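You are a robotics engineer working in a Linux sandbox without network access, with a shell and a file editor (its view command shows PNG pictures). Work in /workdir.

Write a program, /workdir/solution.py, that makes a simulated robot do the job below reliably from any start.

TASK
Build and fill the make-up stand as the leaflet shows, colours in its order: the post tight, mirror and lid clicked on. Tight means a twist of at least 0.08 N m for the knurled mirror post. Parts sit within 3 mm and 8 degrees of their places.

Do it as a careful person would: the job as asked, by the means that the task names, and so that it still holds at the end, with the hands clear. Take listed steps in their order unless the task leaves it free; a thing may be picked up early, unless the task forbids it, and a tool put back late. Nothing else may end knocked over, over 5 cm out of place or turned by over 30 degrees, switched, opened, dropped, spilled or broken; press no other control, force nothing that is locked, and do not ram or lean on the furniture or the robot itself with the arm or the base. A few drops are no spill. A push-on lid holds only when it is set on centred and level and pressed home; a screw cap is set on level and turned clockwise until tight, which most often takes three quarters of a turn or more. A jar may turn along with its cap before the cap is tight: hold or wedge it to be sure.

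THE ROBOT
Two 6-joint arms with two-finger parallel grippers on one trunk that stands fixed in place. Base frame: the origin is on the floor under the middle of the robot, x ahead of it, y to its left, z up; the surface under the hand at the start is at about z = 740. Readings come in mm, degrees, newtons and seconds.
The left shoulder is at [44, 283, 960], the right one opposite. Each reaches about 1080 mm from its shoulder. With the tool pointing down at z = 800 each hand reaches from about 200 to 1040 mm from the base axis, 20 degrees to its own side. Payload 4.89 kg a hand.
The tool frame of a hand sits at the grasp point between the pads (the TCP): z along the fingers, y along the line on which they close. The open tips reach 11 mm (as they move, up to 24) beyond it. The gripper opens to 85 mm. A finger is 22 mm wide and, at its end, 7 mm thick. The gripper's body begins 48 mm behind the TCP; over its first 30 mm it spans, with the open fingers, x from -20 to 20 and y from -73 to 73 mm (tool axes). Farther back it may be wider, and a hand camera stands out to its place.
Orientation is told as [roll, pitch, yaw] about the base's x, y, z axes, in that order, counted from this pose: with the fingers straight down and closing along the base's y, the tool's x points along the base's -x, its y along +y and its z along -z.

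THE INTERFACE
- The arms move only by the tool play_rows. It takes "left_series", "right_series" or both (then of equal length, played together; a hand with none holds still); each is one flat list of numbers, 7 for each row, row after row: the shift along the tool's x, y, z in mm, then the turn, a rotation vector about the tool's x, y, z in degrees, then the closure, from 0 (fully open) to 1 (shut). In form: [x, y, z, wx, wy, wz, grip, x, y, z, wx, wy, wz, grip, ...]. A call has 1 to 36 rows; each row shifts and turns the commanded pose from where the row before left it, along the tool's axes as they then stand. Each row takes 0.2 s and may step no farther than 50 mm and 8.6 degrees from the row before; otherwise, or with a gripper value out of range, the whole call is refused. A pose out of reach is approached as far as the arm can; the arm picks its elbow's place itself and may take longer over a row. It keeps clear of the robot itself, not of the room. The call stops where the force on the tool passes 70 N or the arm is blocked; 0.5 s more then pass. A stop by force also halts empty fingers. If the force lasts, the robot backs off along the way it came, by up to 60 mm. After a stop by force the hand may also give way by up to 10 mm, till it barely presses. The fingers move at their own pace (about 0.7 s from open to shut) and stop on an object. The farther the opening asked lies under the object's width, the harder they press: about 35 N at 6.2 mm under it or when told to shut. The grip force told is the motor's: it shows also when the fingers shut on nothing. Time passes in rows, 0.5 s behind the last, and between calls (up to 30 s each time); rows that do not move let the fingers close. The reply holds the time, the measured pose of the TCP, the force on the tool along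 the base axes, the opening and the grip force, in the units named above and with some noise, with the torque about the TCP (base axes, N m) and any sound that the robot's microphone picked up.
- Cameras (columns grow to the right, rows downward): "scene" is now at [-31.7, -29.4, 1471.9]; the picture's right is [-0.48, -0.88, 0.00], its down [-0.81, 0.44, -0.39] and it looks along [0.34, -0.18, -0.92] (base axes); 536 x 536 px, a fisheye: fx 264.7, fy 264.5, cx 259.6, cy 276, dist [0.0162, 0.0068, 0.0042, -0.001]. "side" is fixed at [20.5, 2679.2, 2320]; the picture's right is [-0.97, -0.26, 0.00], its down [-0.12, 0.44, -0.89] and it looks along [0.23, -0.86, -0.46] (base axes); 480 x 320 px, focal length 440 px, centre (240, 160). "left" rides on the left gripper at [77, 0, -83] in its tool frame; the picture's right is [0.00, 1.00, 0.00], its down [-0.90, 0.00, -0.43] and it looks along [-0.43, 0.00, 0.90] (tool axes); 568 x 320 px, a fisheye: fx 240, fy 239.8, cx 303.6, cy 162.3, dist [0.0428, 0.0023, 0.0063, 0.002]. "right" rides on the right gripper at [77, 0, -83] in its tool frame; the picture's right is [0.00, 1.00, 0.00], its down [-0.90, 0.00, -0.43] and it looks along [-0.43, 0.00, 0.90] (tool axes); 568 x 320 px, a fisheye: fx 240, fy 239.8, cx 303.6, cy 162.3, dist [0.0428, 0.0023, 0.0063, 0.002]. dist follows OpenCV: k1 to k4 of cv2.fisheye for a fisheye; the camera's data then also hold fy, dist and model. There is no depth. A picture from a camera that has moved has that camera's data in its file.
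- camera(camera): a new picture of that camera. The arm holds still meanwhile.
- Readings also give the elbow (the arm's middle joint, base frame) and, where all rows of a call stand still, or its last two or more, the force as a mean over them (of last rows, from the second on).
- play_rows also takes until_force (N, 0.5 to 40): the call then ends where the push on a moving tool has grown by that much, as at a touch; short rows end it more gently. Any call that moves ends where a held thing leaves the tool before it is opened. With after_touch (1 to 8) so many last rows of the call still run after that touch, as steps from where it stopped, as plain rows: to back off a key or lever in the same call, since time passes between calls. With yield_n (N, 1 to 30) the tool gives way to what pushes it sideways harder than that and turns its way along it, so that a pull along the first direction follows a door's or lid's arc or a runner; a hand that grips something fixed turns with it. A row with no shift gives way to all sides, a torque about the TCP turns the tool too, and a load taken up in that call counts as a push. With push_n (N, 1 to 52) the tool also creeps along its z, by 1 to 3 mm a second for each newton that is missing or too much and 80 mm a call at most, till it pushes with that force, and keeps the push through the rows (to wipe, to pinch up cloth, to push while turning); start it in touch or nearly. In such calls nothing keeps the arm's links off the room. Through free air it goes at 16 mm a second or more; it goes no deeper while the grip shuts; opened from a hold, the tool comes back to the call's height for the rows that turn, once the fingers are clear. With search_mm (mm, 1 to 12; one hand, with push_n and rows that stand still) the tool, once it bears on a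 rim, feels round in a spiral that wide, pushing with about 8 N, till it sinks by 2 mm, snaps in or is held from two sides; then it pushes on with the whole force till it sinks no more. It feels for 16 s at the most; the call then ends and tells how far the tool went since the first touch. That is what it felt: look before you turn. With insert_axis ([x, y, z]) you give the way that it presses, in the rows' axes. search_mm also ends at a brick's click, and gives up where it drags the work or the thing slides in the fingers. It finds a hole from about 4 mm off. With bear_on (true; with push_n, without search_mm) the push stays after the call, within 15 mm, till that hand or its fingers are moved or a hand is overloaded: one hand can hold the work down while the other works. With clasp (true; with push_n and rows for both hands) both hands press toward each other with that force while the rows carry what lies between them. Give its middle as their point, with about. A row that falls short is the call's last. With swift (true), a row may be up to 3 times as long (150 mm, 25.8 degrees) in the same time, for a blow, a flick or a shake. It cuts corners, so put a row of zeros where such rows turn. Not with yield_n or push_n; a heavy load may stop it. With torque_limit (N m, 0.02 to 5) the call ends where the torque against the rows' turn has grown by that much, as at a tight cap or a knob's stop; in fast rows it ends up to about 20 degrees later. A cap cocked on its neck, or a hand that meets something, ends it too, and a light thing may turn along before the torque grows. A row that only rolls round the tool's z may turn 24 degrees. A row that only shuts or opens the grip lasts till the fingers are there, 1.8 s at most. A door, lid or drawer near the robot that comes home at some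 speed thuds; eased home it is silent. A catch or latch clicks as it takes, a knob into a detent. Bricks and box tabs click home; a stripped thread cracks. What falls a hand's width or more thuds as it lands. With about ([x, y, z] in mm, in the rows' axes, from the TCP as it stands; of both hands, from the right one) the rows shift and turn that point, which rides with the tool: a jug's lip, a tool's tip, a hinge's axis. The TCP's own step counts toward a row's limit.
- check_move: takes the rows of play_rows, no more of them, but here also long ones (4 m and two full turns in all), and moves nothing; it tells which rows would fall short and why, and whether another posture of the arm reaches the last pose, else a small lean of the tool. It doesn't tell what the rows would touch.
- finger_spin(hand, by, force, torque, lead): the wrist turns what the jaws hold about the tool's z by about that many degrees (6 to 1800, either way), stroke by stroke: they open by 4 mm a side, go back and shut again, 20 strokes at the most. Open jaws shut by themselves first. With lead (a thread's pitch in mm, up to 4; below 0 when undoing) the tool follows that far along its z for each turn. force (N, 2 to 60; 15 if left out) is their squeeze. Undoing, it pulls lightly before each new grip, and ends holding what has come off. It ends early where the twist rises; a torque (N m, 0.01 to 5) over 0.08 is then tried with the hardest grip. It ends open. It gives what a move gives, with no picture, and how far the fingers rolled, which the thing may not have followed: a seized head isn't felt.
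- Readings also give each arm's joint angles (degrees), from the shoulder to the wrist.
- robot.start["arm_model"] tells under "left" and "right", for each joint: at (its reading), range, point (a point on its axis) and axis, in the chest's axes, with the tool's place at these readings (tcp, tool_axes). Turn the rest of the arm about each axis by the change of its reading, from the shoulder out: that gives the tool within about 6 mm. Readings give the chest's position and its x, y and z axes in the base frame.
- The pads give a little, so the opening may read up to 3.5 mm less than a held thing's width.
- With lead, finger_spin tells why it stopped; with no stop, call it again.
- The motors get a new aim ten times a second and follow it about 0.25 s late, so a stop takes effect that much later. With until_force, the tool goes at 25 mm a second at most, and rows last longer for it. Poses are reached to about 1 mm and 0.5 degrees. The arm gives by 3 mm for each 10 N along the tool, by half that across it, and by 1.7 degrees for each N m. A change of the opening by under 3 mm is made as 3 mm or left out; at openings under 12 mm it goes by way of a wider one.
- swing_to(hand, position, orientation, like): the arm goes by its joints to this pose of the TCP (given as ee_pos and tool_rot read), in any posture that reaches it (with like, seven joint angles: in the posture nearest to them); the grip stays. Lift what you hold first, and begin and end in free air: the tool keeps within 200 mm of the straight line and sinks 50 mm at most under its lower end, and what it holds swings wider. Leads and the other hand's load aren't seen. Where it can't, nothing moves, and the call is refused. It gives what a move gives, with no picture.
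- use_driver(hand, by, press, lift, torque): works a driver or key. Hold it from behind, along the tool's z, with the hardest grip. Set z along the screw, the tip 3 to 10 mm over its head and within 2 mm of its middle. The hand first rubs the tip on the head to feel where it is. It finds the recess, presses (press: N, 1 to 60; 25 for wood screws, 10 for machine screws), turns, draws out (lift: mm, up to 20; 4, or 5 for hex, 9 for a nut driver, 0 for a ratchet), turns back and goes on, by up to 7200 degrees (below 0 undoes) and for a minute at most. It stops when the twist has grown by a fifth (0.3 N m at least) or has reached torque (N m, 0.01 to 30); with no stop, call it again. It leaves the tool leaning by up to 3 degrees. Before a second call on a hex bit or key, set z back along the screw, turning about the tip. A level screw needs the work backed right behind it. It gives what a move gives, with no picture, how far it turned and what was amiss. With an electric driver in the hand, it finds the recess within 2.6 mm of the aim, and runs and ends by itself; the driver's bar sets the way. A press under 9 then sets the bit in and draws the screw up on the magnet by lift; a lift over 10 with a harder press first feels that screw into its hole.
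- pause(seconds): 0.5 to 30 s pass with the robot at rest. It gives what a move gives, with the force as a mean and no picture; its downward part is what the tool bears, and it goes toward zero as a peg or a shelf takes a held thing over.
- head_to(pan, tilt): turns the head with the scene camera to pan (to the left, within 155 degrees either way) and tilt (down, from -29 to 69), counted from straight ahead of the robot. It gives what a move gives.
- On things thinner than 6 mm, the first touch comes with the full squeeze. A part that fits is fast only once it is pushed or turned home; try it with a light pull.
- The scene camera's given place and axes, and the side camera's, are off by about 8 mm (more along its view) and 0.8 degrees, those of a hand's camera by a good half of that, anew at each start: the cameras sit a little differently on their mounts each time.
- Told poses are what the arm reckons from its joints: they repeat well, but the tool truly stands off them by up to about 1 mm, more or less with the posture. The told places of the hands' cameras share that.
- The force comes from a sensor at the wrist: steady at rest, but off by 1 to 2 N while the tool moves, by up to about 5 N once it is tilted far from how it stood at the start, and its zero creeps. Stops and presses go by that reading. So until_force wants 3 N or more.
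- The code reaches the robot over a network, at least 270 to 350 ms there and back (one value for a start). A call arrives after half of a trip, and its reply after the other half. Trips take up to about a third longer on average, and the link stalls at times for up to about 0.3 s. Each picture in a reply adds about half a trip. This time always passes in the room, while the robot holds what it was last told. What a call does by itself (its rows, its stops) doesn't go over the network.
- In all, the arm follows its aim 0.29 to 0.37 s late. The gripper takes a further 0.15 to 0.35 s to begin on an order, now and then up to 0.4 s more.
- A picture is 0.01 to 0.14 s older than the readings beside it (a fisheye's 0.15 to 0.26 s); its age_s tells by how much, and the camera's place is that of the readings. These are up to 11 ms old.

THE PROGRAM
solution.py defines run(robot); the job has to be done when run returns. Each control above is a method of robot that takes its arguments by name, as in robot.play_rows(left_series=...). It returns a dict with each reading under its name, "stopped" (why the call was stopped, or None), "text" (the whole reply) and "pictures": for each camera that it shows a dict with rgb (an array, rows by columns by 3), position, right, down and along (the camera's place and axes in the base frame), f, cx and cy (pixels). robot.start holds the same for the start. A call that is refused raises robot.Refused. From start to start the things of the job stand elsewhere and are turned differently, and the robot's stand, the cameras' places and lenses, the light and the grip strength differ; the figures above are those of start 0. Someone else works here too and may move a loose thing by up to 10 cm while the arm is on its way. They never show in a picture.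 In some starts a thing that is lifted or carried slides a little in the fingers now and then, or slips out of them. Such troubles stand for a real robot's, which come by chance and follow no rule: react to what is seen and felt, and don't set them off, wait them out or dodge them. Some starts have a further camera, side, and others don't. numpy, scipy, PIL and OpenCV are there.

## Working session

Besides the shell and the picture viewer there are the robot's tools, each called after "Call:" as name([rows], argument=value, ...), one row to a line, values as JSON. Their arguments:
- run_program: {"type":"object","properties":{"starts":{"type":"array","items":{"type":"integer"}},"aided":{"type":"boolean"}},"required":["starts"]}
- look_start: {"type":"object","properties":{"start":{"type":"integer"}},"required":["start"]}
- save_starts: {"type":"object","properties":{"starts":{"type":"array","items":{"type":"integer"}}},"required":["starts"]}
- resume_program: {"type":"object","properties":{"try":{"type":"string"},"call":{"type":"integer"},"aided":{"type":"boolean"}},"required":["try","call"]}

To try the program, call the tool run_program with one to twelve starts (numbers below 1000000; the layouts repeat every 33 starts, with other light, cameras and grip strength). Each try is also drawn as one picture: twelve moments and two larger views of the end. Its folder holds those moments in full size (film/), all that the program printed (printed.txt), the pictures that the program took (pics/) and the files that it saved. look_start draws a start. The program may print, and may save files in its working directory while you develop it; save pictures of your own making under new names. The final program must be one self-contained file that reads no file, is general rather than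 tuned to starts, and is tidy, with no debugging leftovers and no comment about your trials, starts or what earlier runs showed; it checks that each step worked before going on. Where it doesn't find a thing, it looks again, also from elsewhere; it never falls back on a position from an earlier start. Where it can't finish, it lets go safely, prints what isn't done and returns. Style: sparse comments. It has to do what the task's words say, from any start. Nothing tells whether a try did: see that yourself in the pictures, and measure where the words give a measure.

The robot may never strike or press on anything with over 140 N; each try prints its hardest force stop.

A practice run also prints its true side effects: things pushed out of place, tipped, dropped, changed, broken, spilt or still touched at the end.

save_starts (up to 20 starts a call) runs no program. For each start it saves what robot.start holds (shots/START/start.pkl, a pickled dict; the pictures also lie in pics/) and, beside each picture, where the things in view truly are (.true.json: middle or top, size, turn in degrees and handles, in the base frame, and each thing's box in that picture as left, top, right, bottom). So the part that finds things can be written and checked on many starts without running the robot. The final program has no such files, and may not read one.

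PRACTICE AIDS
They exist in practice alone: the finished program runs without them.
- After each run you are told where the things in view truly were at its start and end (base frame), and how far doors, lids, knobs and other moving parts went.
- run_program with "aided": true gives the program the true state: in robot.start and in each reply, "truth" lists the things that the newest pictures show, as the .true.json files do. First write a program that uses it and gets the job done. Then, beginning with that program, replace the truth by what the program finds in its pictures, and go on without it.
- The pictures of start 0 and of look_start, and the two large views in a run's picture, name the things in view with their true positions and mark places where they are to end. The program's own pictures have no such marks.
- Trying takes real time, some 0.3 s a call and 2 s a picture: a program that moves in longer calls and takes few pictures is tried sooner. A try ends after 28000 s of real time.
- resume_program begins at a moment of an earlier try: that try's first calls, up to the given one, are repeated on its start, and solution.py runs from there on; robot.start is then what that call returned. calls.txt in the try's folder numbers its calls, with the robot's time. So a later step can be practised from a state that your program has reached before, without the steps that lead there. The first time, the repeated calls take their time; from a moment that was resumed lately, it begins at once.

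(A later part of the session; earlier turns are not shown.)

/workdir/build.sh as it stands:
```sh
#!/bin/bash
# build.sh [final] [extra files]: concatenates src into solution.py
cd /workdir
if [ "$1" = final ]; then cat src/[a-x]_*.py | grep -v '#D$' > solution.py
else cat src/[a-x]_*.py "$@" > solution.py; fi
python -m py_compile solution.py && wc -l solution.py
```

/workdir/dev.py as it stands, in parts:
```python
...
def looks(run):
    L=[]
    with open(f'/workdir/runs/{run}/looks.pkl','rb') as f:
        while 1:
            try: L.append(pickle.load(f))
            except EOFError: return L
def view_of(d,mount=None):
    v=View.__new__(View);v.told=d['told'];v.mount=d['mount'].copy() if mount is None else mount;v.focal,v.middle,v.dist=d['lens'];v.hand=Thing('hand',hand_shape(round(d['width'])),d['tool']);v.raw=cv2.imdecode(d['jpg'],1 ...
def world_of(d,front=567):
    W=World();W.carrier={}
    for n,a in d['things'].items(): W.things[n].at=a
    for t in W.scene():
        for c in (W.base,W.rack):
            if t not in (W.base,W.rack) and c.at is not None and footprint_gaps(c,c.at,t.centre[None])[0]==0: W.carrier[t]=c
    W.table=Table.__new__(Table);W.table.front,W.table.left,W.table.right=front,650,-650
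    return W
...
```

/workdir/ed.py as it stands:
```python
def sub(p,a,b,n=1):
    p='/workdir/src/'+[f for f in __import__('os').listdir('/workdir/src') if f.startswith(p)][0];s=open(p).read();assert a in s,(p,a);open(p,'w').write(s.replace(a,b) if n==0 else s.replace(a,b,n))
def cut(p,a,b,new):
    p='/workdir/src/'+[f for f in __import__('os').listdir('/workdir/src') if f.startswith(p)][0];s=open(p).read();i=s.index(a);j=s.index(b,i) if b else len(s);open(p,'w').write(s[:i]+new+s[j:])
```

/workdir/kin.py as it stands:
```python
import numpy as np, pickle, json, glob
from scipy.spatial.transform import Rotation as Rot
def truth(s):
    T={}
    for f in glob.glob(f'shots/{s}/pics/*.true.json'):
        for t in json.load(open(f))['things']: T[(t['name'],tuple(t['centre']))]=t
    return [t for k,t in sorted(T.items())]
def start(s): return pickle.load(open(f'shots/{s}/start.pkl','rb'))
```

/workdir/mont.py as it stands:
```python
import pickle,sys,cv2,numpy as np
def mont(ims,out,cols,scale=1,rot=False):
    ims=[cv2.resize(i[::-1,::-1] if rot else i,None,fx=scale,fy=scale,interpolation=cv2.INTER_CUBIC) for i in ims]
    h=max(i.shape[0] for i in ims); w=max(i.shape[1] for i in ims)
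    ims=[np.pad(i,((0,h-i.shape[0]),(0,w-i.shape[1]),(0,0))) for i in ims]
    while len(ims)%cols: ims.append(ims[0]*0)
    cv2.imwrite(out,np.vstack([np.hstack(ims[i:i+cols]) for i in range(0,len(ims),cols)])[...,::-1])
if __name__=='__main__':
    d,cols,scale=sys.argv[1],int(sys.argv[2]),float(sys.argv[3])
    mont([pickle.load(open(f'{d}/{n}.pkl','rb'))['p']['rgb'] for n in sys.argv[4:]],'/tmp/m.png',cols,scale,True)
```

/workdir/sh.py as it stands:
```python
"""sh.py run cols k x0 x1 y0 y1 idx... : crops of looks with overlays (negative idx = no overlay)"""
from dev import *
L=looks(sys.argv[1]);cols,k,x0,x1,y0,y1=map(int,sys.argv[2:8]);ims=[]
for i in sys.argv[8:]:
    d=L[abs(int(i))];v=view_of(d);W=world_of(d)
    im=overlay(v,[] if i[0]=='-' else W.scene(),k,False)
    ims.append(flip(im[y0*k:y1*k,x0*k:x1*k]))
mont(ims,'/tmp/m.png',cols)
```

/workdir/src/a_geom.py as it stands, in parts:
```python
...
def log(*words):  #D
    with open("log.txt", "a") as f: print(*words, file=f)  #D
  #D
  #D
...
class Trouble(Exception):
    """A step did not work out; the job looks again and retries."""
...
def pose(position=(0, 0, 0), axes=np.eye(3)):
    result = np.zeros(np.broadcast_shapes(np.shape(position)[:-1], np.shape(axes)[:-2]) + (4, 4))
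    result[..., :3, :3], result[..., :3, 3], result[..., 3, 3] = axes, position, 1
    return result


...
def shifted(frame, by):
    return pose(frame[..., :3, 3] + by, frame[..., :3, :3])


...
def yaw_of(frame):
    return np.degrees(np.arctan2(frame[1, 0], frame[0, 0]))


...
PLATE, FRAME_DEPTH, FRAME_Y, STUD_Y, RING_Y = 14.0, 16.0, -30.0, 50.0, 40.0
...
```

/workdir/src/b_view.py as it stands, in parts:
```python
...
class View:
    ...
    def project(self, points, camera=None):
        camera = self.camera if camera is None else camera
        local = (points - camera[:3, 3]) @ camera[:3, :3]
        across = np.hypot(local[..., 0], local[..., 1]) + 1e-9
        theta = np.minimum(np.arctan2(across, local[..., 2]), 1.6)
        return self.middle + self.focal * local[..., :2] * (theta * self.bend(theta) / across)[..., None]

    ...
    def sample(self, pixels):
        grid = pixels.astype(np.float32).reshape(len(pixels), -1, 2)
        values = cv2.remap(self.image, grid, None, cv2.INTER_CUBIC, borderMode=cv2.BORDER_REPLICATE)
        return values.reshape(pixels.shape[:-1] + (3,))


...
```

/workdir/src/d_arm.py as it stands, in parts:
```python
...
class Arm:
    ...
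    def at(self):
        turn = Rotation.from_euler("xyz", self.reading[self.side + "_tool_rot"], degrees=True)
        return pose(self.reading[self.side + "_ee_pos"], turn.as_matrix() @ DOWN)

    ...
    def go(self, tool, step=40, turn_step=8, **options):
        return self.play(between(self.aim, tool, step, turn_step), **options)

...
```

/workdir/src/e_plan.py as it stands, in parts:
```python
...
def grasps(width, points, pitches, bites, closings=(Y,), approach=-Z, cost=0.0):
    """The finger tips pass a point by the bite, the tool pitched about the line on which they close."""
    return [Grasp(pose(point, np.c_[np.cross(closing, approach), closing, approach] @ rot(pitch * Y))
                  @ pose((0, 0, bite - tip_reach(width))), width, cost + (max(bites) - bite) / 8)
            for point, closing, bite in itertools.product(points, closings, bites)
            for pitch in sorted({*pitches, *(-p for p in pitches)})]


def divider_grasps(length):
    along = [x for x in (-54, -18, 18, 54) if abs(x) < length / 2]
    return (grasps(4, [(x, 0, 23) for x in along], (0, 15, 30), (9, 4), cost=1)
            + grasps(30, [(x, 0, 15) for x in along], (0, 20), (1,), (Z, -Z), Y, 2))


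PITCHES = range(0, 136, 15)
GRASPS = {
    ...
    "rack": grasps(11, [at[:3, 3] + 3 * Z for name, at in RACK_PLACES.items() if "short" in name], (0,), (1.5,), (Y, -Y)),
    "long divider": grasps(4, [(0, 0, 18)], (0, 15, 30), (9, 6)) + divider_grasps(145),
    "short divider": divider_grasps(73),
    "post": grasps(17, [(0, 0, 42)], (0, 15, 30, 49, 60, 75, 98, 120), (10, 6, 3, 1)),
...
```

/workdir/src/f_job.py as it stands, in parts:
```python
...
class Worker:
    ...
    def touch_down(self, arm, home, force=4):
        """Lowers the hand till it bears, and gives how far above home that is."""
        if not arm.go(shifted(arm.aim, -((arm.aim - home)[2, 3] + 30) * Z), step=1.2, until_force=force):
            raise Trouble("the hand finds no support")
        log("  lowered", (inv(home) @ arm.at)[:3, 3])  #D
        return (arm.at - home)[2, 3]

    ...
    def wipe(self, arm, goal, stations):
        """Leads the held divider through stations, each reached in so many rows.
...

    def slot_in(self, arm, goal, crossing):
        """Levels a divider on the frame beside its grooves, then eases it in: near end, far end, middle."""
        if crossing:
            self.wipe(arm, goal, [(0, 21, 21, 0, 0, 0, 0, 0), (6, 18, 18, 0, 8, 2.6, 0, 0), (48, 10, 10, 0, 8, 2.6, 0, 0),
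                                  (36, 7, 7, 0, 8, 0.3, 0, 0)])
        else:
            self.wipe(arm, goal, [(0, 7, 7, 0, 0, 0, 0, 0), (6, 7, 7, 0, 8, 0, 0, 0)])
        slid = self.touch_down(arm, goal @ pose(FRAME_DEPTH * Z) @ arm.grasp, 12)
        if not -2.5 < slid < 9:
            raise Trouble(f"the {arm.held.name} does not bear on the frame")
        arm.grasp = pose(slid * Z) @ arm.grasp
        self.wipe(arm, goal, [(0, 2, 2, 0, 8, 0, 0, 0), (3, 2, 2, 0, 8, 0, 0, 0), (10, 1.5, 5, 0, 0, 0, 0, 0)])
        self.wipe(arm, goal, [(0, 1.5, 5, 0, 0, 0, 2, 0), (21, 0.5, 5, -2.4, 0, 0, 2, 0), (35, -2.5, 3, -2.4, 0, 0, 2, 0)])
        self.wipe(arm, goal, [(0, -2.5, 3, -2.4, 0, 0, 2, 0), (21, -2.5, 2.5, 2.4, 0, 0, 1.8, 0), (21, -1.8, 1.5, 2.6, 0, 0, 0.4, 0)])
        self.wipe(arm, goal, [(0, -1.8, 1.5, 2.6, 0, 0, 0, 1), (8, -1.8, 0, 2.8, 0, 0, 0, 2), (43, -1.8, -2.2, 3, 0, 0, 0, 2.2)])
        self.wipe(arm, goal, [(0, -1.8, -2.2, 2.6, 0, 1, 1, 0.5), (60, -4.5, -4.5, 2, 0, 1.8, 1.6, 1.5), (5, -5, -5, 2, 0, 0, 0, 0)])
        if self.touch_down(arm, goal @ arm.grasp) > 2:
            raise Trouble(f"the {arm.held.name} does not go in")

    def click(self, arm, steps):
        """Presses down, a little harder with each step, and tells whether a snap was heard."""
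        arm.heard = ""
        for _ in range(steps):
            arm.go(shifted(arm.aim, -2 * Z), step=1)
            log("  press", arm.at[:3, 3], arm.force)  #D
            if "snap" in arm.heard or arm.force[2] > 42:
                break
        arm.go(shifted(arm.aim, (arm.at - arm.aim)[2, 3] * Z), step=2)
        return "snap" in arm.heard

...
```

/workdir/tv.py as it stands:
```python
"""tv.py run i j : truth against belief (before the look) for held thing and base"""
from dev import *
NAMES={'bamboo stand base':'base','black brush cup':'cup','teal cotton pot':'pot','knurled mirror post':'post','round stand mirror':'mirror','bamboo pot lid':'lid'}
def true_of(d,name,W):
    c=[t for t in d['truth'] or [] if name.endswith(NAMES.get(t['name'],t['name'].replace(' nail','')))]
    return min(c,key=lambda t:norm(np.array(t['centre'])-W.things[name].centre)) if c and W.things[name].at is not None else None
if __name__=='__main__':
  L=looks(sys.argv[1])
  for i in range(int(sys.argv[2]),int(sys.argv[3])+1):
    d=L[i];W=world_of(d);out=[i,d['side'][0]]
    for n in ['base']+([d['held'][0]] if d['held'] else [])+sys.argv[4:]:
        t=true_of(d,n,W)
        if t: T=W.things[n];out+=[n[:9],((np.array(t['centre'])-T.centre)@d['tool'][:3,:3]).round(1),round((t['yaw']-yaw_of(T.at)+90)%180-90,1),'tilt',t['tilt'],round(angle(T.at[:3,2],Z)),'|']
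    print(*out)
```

```bash
cd /workdir; tail -75 runs/018_start49/log.txt | cut -c1-130 | grep -v 'settle\|resync' | head -48; python - <<'E'
from tv import *
for run,n in (('018_start49',16),('018_start36',14)):
  L=looks(run)
  for i in range(len(L)-n,len(L)):
    d=L[i]
    if d['held']:
        W=world_of(d);T=W.things[d['held'][0]];t=true_of(d,T.name,W);tb=true_of(d,'base',W)
        print(i,d['side'][0],d['tool'][:3,3].round(),t and (((np.array(t['centre'])-T.centre)@T.at[:3,:3]).round(1),t['tilt'],t['yaw'],round(yaw_of(T.at),1)),tb and (((np.array(tb['centre'])-W.base.centre)@T.at[:3,:3]).round(1),tb['yaw'],round(yaw_of(W.base.at),1)))
E
```

```text
  lowered [-0.29 -8.1  -0.2 ]
  wiped (1.5, 5) [-0.02  0.31 -0.46] [ 0.62  0.38 -0.83] [0.04 0.09 0.08]
  wiped (-2.5, 3) [ 0.07 -0.01 -0.13] [ 1.25 -0.74 -0.8 ] [-0.09  0.15  0.08]
  wiped (-1.8, 1.5) [ 0.27  0.13 -0.34] [ 0.67  0.59 -1.24] [0.11 0.06 0.07]
  wiped (-1.8, -2.2) [-0.21 -0.04 -0.46] [ 0.52 -0.14 -0.9 ] [-0.03  0.07  0.06]
  wiped (-5, -5) [ 0.52 -0.08  2.34] [1.6  0.21 5.4 ] [0.1  0.28 0.06]
   left 2417.2 [ 727.5 -147.1  805.3] [1.6 0.  0.8] 4.0 []
  lowered [  1.12  -0.11 -13.4 ]
TROUBLE the third short divider does not go in
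place third short divider left 1.5 yaw -7 [ 710.76 -145.55  754.  ]
  look 74 left 2421.9 [ 728.7 -147.8  845.2]
  track base 0.66 [-0.74  0.41  0.  ]
  look 75 left 2426.3 [ 728.  -147.2  828.7]
  track base 0.67 [0.   0.04 0.  ]
  wiped (7, 7) [ 0.26  0.26 -0.8 ] [ 1.92  0.75 -0.71] [0.09 0.24 0.07]
   left 2451.9 [ 727.2 -154.2  807.9] [1.4 0.  0.7] 4.0 []
  lowered [-0.39 -7.6  -0.  ]
  wiped (1.5, 5) [-0.16 -0.56 -0.46] [ 1.31  0.28 -1.27] [0.04 0.17 0.08]
  wiped (-2.5, 3) [ 0.24  0.66 -0.14] [ 1.54 -0.31 -0.22] [0.11 0.21 0.07]
  wiped (-1.8, 1.5) [ 0.26 -0.02 -0.05] [ 1.26 -0.04 -1.16] [-0.02  0.18  0.07]
  wiped (-1.8, -2.2) [-0.06  0.03 -0.46] [ 2.27  0.39 -0.59] [0.05 0.3  0.08]
  wiped (-5, -5) [-0.21 -0.13  2.34] [ 1.45 -0.19  6.1 ] [0.03 0.3  0.05]
   left 2508.4 [ 725.8 -146.5  805.3] [ 1.4 -0.4  1.4] 4.0 []
  lowered [  1.99  -0.14 -13.4 ]
TROUBLE the third short divider does not go in
place third short divider left 1.5 yaw -7 [ 709.92 -144.99  754.  ]
  look 76 left 2513.1 [ 727.7 -146.6  845. ]
  track base 0.67 [-0.42  0.57 -0.  ]
  look 77 left 2517.6 [ 727.8 -146.4  828.7]
  track base 0.67 [0.22 0.21 0.  ]
  wiped (7, 7) [-0.03  0.24  0.2 ] [ 1.57  0.3  -0.11] [0.01 0.23 0.08]
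   left 2543.2 [ 726.6 -153.3  808. ] [1.4 0.3 0.4] 4.0 []
  lowered [-0.07 -7.72 -0.1 ]
  wiped (1.5, 5) [ 0.14  0.1  -0.77] [ 1.32  0.67 -0.16] [0.09 0.15 0.08]
  wiped (-2.5, 3) [ 0.02  0.46 -0.53] [ 1.92 -1.27  0.46] [-0.    0.26  0.03]
  wiped (-1.8, 1.5) [ 0.09  0.36 -0.14] [ 1.67 -0.08 -1.18] [-0.04  0.23  0.08]
  wiped (-1.8, -2.2) [ 0.16  0.58 -0.26] [ 0.88 -1.4  -0.29] [0.01 0.17 0.05]
  wiped (-5, -5) [0.74 0.21 1.34] [3.92 0.1  4.8 ] [0.03 0.2  0.06]
   left 2599.5 [ 726.6 -145.3  803.9] [ 2.3 -0.3  1.1] 4.0 []
  lowered [  0.98   0.21 -11.9 ]
TROUBLE the third short divider does not go in
place third short divider left 1.5 yaw -8 [ 709.66 -144.14  754.  ]
  look 78 left 2604.2 [ 727.6 -146.2  845.4]
  track base 0.66 [-1.51  0.98  0.  ]
  look 79 left 2608.6 [ 726.2 -145.4  829.5]
  track base 0.67 [ 0.16 -0.02  0.  ]
  wiped (7, 7) [-0.25 -0.46 -0.3 ] [ 1.65 -0.29 -0.5 ] [-0.06  0.22  0.07]
   left 2634.2 [ 724.8 -153.1  808.1] [1.7 0.4 0.4] 4.0 []
66 l [ 734. -148.  845.] (array([ 0.1, -0.8,  1.7]), 2, 174.0, 173.6) (array([ 2.3, -0.4,  0.2]), -97.0, -96.2)
67 l [ 730. -149.  829.] (array([-0.4, -0.4,  1.5]), 2, 173.0, 173.2) (array([-0.9, -0.9,  0.1]), -97.0, -96.9)
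68 l [ 731. -149.  846.] (array([ 0.2, -0.5,  1. ]), 2, 173.0, 173.2) (array([ 0.1, -0.9,  0.1]), -97.0, -96.9)
69 l [ 731. -149.  829.] (array([-0. , -0.1,  1. ]), 2, 173.0, 173.2) (array([-0.3, -0.7,  0.1]), -97.0, -97.1)
70 l [ 731. -148.  846.] (array([-0.2, -0.5,  1.1]), 2, 173.0, 173.0) (array([-0.4, -0.7,  0.1]), -97.0, -97.1)
71 l [ 730. -148.  828.] (array([-0.5, -0.5,  1.5]), 2, 173.0, 173.0) (array([-1.2, -0.5,  0.1]), -97.0, -97.3)
72 l [ 730. -148.  846.] (array([ 0.1, -1.1,  1. ]), 2, 173.0, 172.8) (array([-0.1, -1.2,  0.1]), -97.0, -97.2)
73 l [ 729. -147.  829.] (array([-0.6, -0.7,  0.6]), 2, 173.0, 172.8) (array([-0.8, -0.8,  0.1]), -97.0, -97.4)
74 l [ 729. -148.  845.] (array([ 0. , -1.2,  1.7]), 2, 173.0, 172.9) (array([ 0.2, -0.7,  0.1]), -98.0, -97.4)
75 l [ 728. -147.  829.] (array([ 0.2, -0.3,  1.2]), 2, 173.0, 172.4) (array([-0.6, -0.4,  0.1]), -98.0, -97.6)
76 l [ 728. -147.  845.] (array([ 0. , -0.9,  2. ]), 2, 173.0, 172.5) (array([-0.4, -1.3,  0.1]), -98.0, -97.5)
77 l [ 728. -146.  829.] (array([ 0.1, -0.7,  1.3]), 2, 173.0, 172.5) (array([-0.9, -0.8,  0.1]), -98.0, -97.7)
78 l [ 728. -146.  845.] (array([-0.2, -0.8,  2.6]), 3, 173.0, 172.7) (array([ 0.4, -1.4,  0.1]), -98.0, -97.7)
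79 l [ 726. -145.  830.] (array([ 0.4, -0.4,  1.5]), 3, 172.0, 172.2) (array([-1.2, -0.7,  0.1]), -98.0, -98.1)
80 l [ 726. -145.  846.] (array([ 0.2, -0.9,  2.4]), 3, 172.0, 171.9) (array([-0.1, -0.5,  0.1]), -98.0, -98.1)
81 l [ 726. -145.  828.] (array([ 0.2, -1.1,  1.6]), 3, 172.0, 171.9) (array([-0.7, -0.7,  0.1]), -98.0, -98.3)
23 l [743. 197. 830.] (array([-2.5, -0.2, -2.4]), 4, 1.0, 0.9) (array([0.1, 0.2, 0.2]), -179.0, -178.9)
24 l [743. 197. 813.] (array([-2.6, -0.3, -2.5]), 4, 1.0, 0.9) (array([0.5, 0.4, 0.2]), -179.0, -178.9)
25 l [744. 197. 829.] (array([-3.1,  0.3, -7.1]), 7, 1.0, 0.9) (array([-0.1,  0.6,  0.2]), -179.0, -178.9)
26 l [744. 197. 812.] (array([-3.2,  0.4, -6.8]), 7, 1.0, 0.9) (array([0.1, 0.3, 0.2]), -179.0, -179.0)
27 l [743. 197. 827.] (array([-3. , -0. , -7.7]), 7, 1.0, 1.4) (array([0. , 0.4, 0.2]), -179.0, -178.9)
28 l [743. 197. 809.] (array([-2.8,  0.6, -8.1]), 7, 1.0, 1.4) (array([0.2, 0.6, 0.2]), -179.0, -179.0)
29 l [743. 197. 827.] (array([-2.9,  0.4, -7.7]), 7, 1.0, 1.2) (array([0.2, 0.6, 0.2]), -179.0, -178.9)
30 l [743. 197. 810.] (array([-2.7,  0.2, -7.8]), 7, 1.0, 1.2) (array([-0.1,  0.8,  0.2]), -179.0, -178.9)
31 l [742. 196. 827.] (array([-3.2,  0.2, -8.3]), 7, 1.0, 0.9) (array([0.3, 0.6, 0.1]), -179.0, -178.9)
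32 l [742. 196. 810.] (array([-3.2, -0. , -8.1]), 7, 1.0, 0.9) (array([0.2, 0.7, 0.1]), -179.0, -178.9)
33 l [744. 197. 827.] (array([-3.1,  0.6, -8.3]), 7, 1.0, 1.1) (array([0.4, 0.7, 0.2]), -179.0, -178.9)
34 l [744. 197. 810.] (array([-3.2,  0.6, -7.4]), 7, 1.0, 1.1) (array([0.2, 0.6, 0.2]), -179.0, -178.9)
35 l [657. 500. 797.] (array([-3.4,  0.2, -8.4]), 7, 0.0, -0.0) (array([-1.1,  0.5,  0.1]), -179.0, -178.8)
36 l [657. 500. 781.] (array([-2.9,  0.4, -4.8]), 3, 0.0, -0.0) (array([-1.1,  0.5,  0.2]), -179.0, -178.8)
```

```bash
cd /workdir; python - <<'E'
from ed import *
cut('f','    def slot_in(self','    def click(self','''    def slot_in(self, arm, goal, crossing):
        """Levels a divider on the frame beside its grooves, then eases it in: near end, far end, middle."""
        if crossing:
            self.wipe(arm, goal, [(0, 21, 21, 0, 0, 0, 0, 0), (6, 18, 18, 0, 8, 2.6, 0, 0), (42, 10, 10, 0, 8, 2.6, 0, 0),
                                  (24, 7, 7, 0, 8, 0.3, 0, 0)])
        else:
            self.wipe(arm, goal, [(0, 7, 7, 0, 0, 0, 0, 0), (6, 7, 7, 0, 8, 0, 0, 0)])
        level = goal @ pose(FRAME_DEPTH * Z) @ arm.grasp
        self.touch_down(arm, level)
        arm.go(shifted(arm.aim, -8.5 * Z), step=1)
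        slid = (arm.at - level)[2, 3]
        log("  lowered", np.array([0, 0, -slid]), arm.force)  #D
        arm.go(shifted(level, (slid + 2) * Z), step=3)
        if not -3.5 < slid < 9:
            raise Trouble(f"the {arm.held.name} does not bear on the frame")
        arm.grasp, play = pose(slid * Z) @ arm.grasp, 2.5 if crossing else 3.4
        self.wipe(arm, goal, [(0, 2, 2, 0, 8, 0, 0, 0), (10, 1.5, 5, 0, 0, 0, 0, 0), (3, 1.5, 5, 0, 0, 0, 2, 0),
                              (18, 0.5, 5, -2.4, 0, 0, 2, 0), (32, -2.5, 3, -play, 0, 0, 2, 0),
                              (21, -2.5, 2.5, play, 0, 0, 1.8, 0), (14, -1.8, 1.5, play, 0, 0, 0.4, 0),
                              (8, -1.8, 0, play + 0.2, 0, 0, 0, 2.5), (43, -1.8, -2.2, play + 0.5, 0, 0, 0, 2.5),
                              (4, -2, -2.4, play, 0, 1.2, 1.2, 1.5), (58, -4.5, -4.5, play - 0.5, 0, 1.8, 1.6, 2),
                              (5, -5, -5, play - 0.5, 0, 0, 0, 0)])
        if self.touch_down(arm, goal @ arm.grasp) > 2.5:
            raise Trouble(f"the {arm.held.name} does not go in")

''')
cut('e','def divider_grasps','PITCHES =','''def divider_grasps(*places):
    return [grasp for x, cost in places for grasp in grasps(4, [(x, 0, 23), (-x, 0, 23)], (0, 15, 30), (9, 4), cost=cost)
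            + grasps(30, [(x, 0, 15), (-x, 0, 15)], (0, 20), (1,), (Z, -Z), Y, 2)]


''')
sub('e','divider_grasps(145)','divider_grasps((18, 1), (54, 8))')
sub('e','divider_grasps(73)','divider_grasps((18, 1))')
E
./build.sh; cat allfake.sh fake.py | cut -c1-200; grep -B8 'no place to put' runs/014_start49/log.txt | cut -c1-160 | head -24; grep -B12 'no place to put' runs/013_start33/log.txt | cut -c1-160 | head -30
```

```text
1904 solution.py
cd /workdir; (python fake.py q $(seq ${1:-0} 2 ${2:-32}) > /tmp/f0.txt 2>&1 &  python fake.py q $(seq $((${1:-0}+1)) 2 ${2:-32}) > /tmp/f1.txt 2>&1; wait); cat /tmp/f0.txt /tmp/f1.txt | sort -n | sed 
"""Kinematic stand-in for the robot: checks planning on all layouts without pictures."""
import dev
from dev import *
import traceback
class Fake:
    class Refused(Exception): pass
    def __init__(s):
        s.T={'left':tool_pose((607,222,1090)),'right':tool_pose((657,-242,1006))};s.w={'left':85.,'right':85.};s.t=0;s.start=s.reply();s.job=None
    def reply(s,stopped=None):
        r={'time_s':round(s.t,1),'stopped':stopped,'text':'heard: snap\ntorque asked for'}
        for h in SIDES:
            r[h+'_ee_pos']=s.T[h][:3,3].copy();r[h+'_tool_rot']=Rotation.from_matrix(s.T[h][:3,:3]@DOWN).as_euler('xyz',degrees=True);r[h+'_width']=s.w[h];r[h+'_force']=[0,0,0];r[h+'_mean force']=[0,0
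        return r
    def play_rows(s,**k):
        for h in SIDES:
            if h+'_series' in k:
                R=np.reshape(k[h+'_series'],(-1,7))
                assert len(R)<=36
                for r in R:
                    if norm(r[:3])>50 or norm(r[3:6])>8.6 and (norm(r[3:5])>1e-6 or abs(r[5])>24): raise s.Refused(str(r))
                    s.T[h]=s.T[h]@pose(r[:3],rot(r[3:6]));s.t+=.2
                    a=[a for a in s.job.arms if a.side==h][0]
                    if a.spare(s.T[h][None])[0]<0: print('OUT OF REACH',h,s.T[h][:3,3])
                o=85*(1-R[-1,6]);s.w[h]=o if o>=s.w[h] or len(R)>1 and not a.held else (s.w[h] if a.held else max(o+7 if o>0 else s.w[h]-14,0))
        s.t+=.9
        return s.reply('touch' if k.get('until_force')==4 else None)
    def finger_spin(s,**k): return s.reply()
def fake_job(n,rng=None):
    f=Fake();J=Job(f);f.job=J;W=J.world;rng=np.random.default_rng(n)
    T={t.name:t for t in true_things(n)}
    W.table=Table.__new__(Table);W.table.front,W.table.left,W.table.right=567,650,-650
    W.put(W.base,T['base'].at);W.put(W.rack,T['rack'].at)
    W.fixtures=[Thing('leaflet',LEAFLET,pose((1075,-60,740),rot(-90*Z)@rot(60*X))),Thing("carton", CARTON, standing(Table.BACK + 5, 0))]
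    for t in truth(n):
        if 'post' in t['name']:
            p=W.things['post'];a=rot(rng.uniform(0,360)*Z)@rot(98*X);p.at=Floor([]).settle(p.shape.skin(2)[0],pose(np.array(t['centre'])-a@p.shape.centre,a)[None])[0]
    for k,t in W.things.items():
        if t.at is None and k in T: t.at=T[k].at
    for t in W.things.values():
        while t.at is None:
            p=np.array([rng.uniform(640,1000),rng.uniform(-520,300),750])
            if min(o.distance(p[None])[0] for o in W.scene()+W.fixtures)>55: t.at=standing(*p[:2])
    J.lay_out({r:HUES for r in ROWS});J.take_stock=lambda:0;J.track=lambda *a:0;J.touch_down=lambda arm,home,force=4:(arm.go(home,step=1.2),0)[1];J.sight=lambda *a:0;J.sits=lambda *a:True;J.inspect=la
    for a in J.arms: a.look=lambda:0
    return f,J
if __name__=='__main__':
    L=[]
    for n in map(int,sys.argv[2:]):
        dev.log=(lambda *a:print(*a) if not str(a[0]).startswith(('  ','{')) and len(a)>1 else 0) if sys.argv[1]=='v' else (lambda *a:L.append(a))
        L.clear();f,J=fake_job(n);t0=time.time()
        try: J.build();res='ok'
        except Trouble as e: res=str(e)
        print(n,res,'sim',round(f.t),'cpu',round(time.time()-t0),'picks',sum(a[0]=='pick' for a in L),[a[1:] for a in L if a[0]=='site' and a[3] is not None and (np.any(a[3][0]) or a[3][1])],{str(a[1]
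  track base 0.68 [0.29 1.83 0.  ]
  look 77 left 1597.3 [ 716.5 -138.3  828.8]
  track base 0.65 [-0.14  0.1   0.  ]
   left 1624.2 [ 715.9 -146.5  808.5] [0.4 0.2 1.1] 4.0 []
  lowered [-0.6  -7.93 -2.69]
   left 1660.8 [ 715.4 -138.6  792.5] [ 0.1  0.2 -0.5] 4.0 []
  lowered [ 0.51 -0.08 -0.  ]
TRIAL third short divider ok [0.73 0.83 0.  ] 2.0 -0.4 18.0
TROUBLE there is no place to put the third short divider down
--
  track base 0.69 [-0.86 -0.14  0.  ]
  look 79 left 1673.8 [ 716.1 -137.   828.8]
  track base 0.66 [-0.08 -0.03  0.  ]
   left 1700.9 [ 715.  -145.6  808.6] [-0.3  0.2  0.1] 4.0 []
  lowered [-0.81 -7.3  -0.79]
   left 1735.6 [ 714.3 -138.3  808.1] [ 1.2  0.5 -0.2] 4.0 []
  lowered [  0.28  -0.06 -15.5 ]
TRIAL third short divider the third short divider does not go in [0.97 0.43 0.46] 0 0 18.0
TROUBLE there is no place to put the third short divider down
place mirror right 3.0 yaw 180 [700. 200. 740.]
place mirror right 5.9 yaw -135 [700. 200. 740.]
place mirror right 2.8 yaw -90 [700. 200. 740.]
place mirror right 2.3 yaw -45 [700. 200. 740.]
place mirror right 1.1 yaw 0 [ 840. -340.  740.]
place mirror right 1.0 yaw 45 [ 840. -340.  740.]
place mirror right 1.1 yaw 90 [ 840. -340.  740.]
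place mirror right 1.4 yaw 135 [ 840. -340.  740.]
place mirror right 6.1 yaw 0 [ 840. -280.  740.]
place mirror right 1.9 yaw -135 [ 840. -280.  740.]
place mirror right 1.8 yaw -90 [ 840. -280.  740.]
place mirror right 1.5 yaw -45 [ 840. -280.  740.]
TROUBLE there is no place to put the mirror down
--
place mirror right 6.1 yaw 0 [ 840. -340.  740.]
place mirror right 1.9 yaw -135 [ 840. -340.  740.]
place mirror right 1.8 yaw -90 [ 840. -340.  740.]
place mirror right 1.5 yaw -45 [ 840. -340.  740.]
place mirror right 8.1 yaw 180 [700. 200. 740.]
place mirror right 11.0 yaw -135 [700. 200. 740.]
place mirror right 7.8 yaw -90 [700. 200. 740.]
place mirror right 7.4 yaw -45 [700. 200. 740.]
place mirror right 1.2 yaw 0 [ 800. -480.  740.]
place mirror right 1.1 yaw 45 [ 800. -480.  740.]
place mirror right 1.1 yaw 90 [ 800. -480.  740.]
place mirror right 1.4 yaw -45 [ 800. -480.  740.]
TROUBLE there is no place to put the mirror down
```

```bash
cd /workdir; grep -n 'ENTER_GAP' src/*.py | cut -c1-60 | wc -l; cat dev.py | cut -c1-220; cat t3.py | cut -c1-220; sed -n 44,48p fake.py | cut -c200-
```

```text
12
import pickle,glob,json,sys,time
exec(''.join(open(f).read() for f in sorted(glob.glob('/workdir/src/[a-x]_*.py'))))
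from mont import mont
from kin import truth
np.set_printoptions(precision=2,suppress=True,linewidth=170)
TEX=pickle.load(open('/workdir/texcal.pkl','rb'))
def mount_of(x): return pose(x[:3],rot(x[3:6]))
def loadview(f,hand,mount):
    d=pickle.load(open(f,'rb'));r=d['r']
    return View(d['p'],mount,pose(r[hand+'_ee_pos'],Rotation.from_euler('xyz',r[hand+'_tool_rot'],degrees=True).as_matrix()@DOWN),r[hand+'_width'])
def survey(s,cal=True,names='s0 s1 s2 s3'):
    V=[]
    for h in SIDES:
        m=mount_of(TEX[s,h]) if cal else np.eye(4)
        V+=[loadview(f'runs/006_start{s}/{h}_{n}.pkl',h,m) for n in names.split()]
    return V
def true_things(s):
    out=[]
    for t in truth(s):
        n=t['name'];k={'bamboo stand base':'base','black brush cup':'cup','teal cotton pot':'pot'}.get(n,n.replace(' nail',''))
        if k in SHAPES: out.append(Thing(k,SHAPES[k],standing(*t['centre'][:2],t['yaw'],748 if 'divider' in k else 740)))
        if k=='long divider':
            r=out[-1].at@pose((0,-65,-8));out+=[Thing('rack',SHAPES['rack'],r),Thing('mirror',SHAPES['mirror'],r@standing(55,-30,90,8))]
    return out
def overlay(v,things,k=2,hand=True):
    im=cv2.resize(np.clip(v.image*175,0,255).astype(np.uint8),None,fx=k,fy=k,interpolation=cv2.INTER_CUBIC)
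    things=[t for t in things if t.at is not None]+[v.hand]
    for t in things[:None if hand else -1]:
        P=apply(t.at,t.shape.outline(apply(inv(t.at),v.eye))[0])[::2]
        d=cast(things,v.eye,unit(P-v.eye))[0];uv=v.project(P[d>norm(P-v.eye)-2]);uv=uv[v.inside(uv)]
        uv=np.round((uv+.5)*k-.5).astype(int);im[uv[:,1],uv[:,0]]=(0,255,0) if t is not v.hand else (0,200,255)
    return im
def crop(im,v,p,r,k=2):
    c=((v.project(np.asarray(p,float))+.5)*k).astype(int);r=int(r*k);im=np.pad(im,((r,r),(r,r),(0,0)));c=np.clip(c,0,np.array(im.shape[1::-1])-2*r);return im[c[1]:c[1]+2*r,c[0]:c[0]+2*r]
def log(*w): print(*w)
def first_look(V):
    W=World();R={};W.table=Table(V)
    for t in (W.base,W.rack):
        R[t.name]=W.locate(t,V);W.calibrate(V,(8,5,3,2))
    for t in W.things.values():
        if t.at is None: R[t.name]=W.locate(t,V)
    W.calibrate(V,(4,3,2))
    return W,R
def looks(run):
    L=[]
    with open(f'/workdir/runs/{run}/looks.pkl','rb') as f:
        while 1:
            try: L.append(pickle.load(f))
            except EOFError: return L
def view_of(d,mount=None):
    v=View.__new__(View);v.told=d['told'];v.mount=d['mount'].copy() if mount is None else mount;v.focal,v.middle,v.dist=d['lens'];v.hand=Thing('hand',hand_shape(round(d['width'])),d['tool']);v.raw=cv2.imdecode(d['jpg'],1
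def world_of(d,front=567):
    W=World();W.carrier={}
    for n,a in d['things'].items(): W.things[n].at=a
    for t in W.scene():
        for c in (W.base,W.rack):
            if t not in (W.base,W.rack) and c.at is not None and footprint_gaps(c,c.at,t.centre[None])[0]==0: W.carrier[t]=c
    W.table=Table.__new__(Table);W.table.front,W.table.left,W.table.right=front,650,-650
    return W
def flip(im): return im[::-1,::-1]
"""leaflet colours in stored surveys"""
import dev
from dev import *
dev.log=lambda *a:0
ims=[]
for a in sys.argv[1:]:
    if '_' in a:
        s=int(a.split('start')[1])%33;M={h:np.eye(4) for h in SIDES};V=[view_of(d,M[d['side']]) for d in looks(a)[:8]]
    else: s=int(a);V=survey(s,False)
    W=World();W.table=Table(V)
    for t in (W.base,W.rack):
        W.locate(t,V);W.calibrate(V,(8,5,3,2))
    W.read_leaflet(V);P=W.fixtures[0].at
    print(a,P[:3,3].round(),yaw_of(P))
    row=[]
    g=np.stack(np.meshgrid(np.arange(-70,70,.5),np.arange(90,5,-.5),0),-1)[:,:,0]
    o=sorted(V,key=lambda v:norm(v.eye-P[:3,3])+1000*(~v.inside(v.project(apply(P,(0,47,0))))))
    for v in o[:3]:
        im=np.clip(v.sample(v.project(apply(P,g.reshape(-1,3)).reshape(g.shape)))*200,0,255).astype(np.uint8)
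        for r,y in ROWS.items():
            for x in COLUMNS: im[int((90-47-PLAN_SCALE*y)*2),int((PLAN_SCALE*x+70)*2)]=(0,255,0)
        row.append(im)
    ims.append(np.hstack(row))
    for r,y in ROWS.items():
        sp=apply(P,[(PLAN_SCALE*x,47+PLAN_SCALE*y,0) for x in COLUMNS]);print(o[0].sample(o[0].project(sp)).round(2).tolist())
cv2.imwrite('/tmp/m.png',np.vstack(ims)[...,::-1])
```

```bash
cd /workdir; grep -n -A22 'slipped out' runs/015_start49/log.txt | grep -v '  rate\|resync' | cut -c1-120 | head -24; python - <<'E'
from dev import *
L=looks('015_start49')
import re
k=[i for i,d in enumerate(L) if d['things']['third short divider'] is None][0]
print(k,[(t['name'],t['centre'],t['yaw'],t['tilt']) for t in L[k]['truth'] if 'divider' in t['name']])
import subprocess;subprocess.run(f'python sh.py 015_start49 3 2 130 470 30 320 {k} {k+1} {k+2}',shell=True)
for run,i,p in (('014_start35',40,(909,298,756)),('014_start35',41,(909,298,756)),('014_start35',42,(909,298,756))):
    v=view_of(looks(run)[i]);q=np.array(p)+[[-5,15,0],[-5,-15,0],[0,25,0]];print(v.sample(v.project(q)).round(2).tolist())
E
```

```text
378:TROUBLE the third short divider slipped out of the fingers
379-  look 60 left 1781.1 [809.6 220.6 930.2]
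380-  look 61 left 1786.8 [801.1 238.1 929.7]
381-  look 62 left 1792.5 [816.9 249.6 930.4]
385-locate third short divider 0.07 (array([858., 541., 773.]), 42)
386-  look 63 left 1800.9 [ 599.7  329.8 1019.6]
387-  look 64 left 1805.2 [ 620.5   59.7 1019.2]
388-  look 65 left 1811.3 [790.4 150.3 978.8]
389-  look 66 left 1820.2 [829.5 400.1 979. ]
390-  look 67 right 1828.5 [ 598.9 -329.4 1019.9]
392-  look 68 right 1835.5 [ 620.2  -60.  1019.4]
393-  look 69 right 1841.4 [ 789.8 -150.   979.1]
394-  look 70 right 1850.4 [ 829.6 -400.3  979.8]
0 [('long divider', [968.0, 165.0, 763.0], -103.0, 0), ('short divider', [932.0, 214.0, 763.0], -103.0, 0), ('short divider', [888.0, 224.0, 763.0], -103.0, 0), ('short divider', [847.0, 234.0, 763.0], -103.0, 0)]
[[0.4399999976158142, 0.30000001192092896, 0.2199999988079071], [0.47999998927116394, 0.3499999940395355, 0.27000001072883606], [0.5400000214576721, 0.4000000059604645, 0.3199999928474426]]
[[0.38999998569488525, 0.27000001072883606, 0.18000000715255737], [0.47999998927116394, 0.3400000035762787, 0.25], [0.49000000953674316, 0.3400000035762787, 0.25]]
[[0.38999998569488525, 0.2800000011920929, 0.20999999344348907], [0.49000000953674316, 0.3499999940395355, 0.2800000011920929], [0.47999998927116394, 0.3400000035762787, 0.23999999463558197]]
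```

View /tmp/m.png

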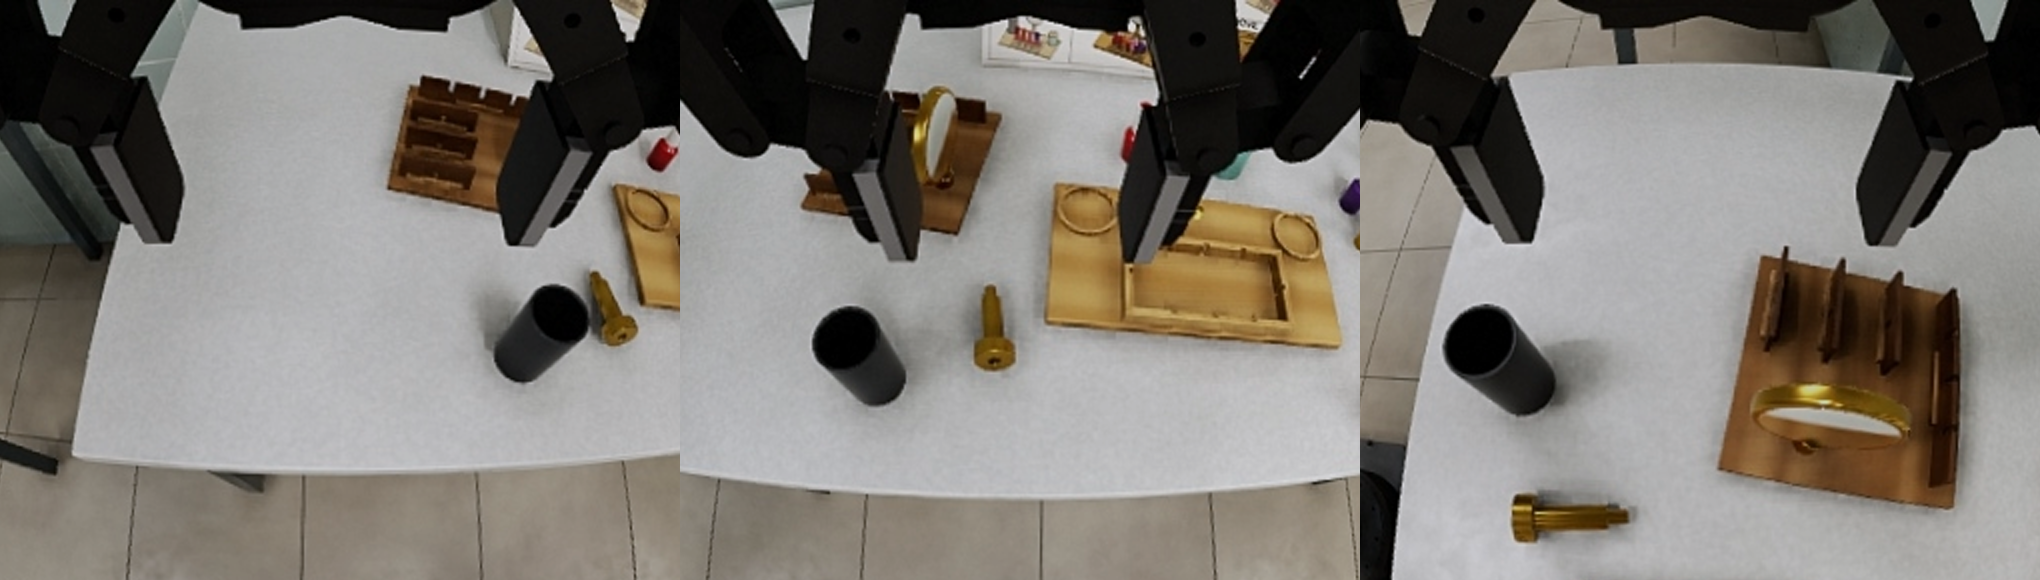

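```bash
cd /workdir; ls; wc -l src/*; cat build.sh
```

```text
__pycache__
allfake.sh
ba.py
build.sh
cal20.npy
cal20r.npy
cam.py
dev.py
dimfit.py
dims.py
dv.py
ed.py
fake.py
feat.py
fin.py
ih.py
ih2.py
ih3.py
kin.py
lay.py
lg.sh
lib0.py
lib1.py
meas.py
mont.py
pal.py
pics
runs
sh.py
shots
solution.py
src
start0
t1.py
t2.py
t3.py
texcal.pkl
texcal.py
tr.sh
truths.py
tv.py
wp.py
x_div.py
x_exp.py
  327 src/a_geom.py
  194 src/b_view.py
  349 src/c_find.py
  227 src/d_arm.py
  209 src/e_plan.py
  306 src/f_job.py
  292 src/g_job.py
 1904 total
#!/bin/bash
# build.sh [final] [extra files]: concatenates src into solution.py
cd /workdir
if [ "$1" = final ]; then cat src/[a-x]_*.py | grep -v '#D$' > solution.py
else cat src/[a-x]_*.py "$@" > solution.py; fi
python -m py_compile solution.py && wc -l solution.py
```

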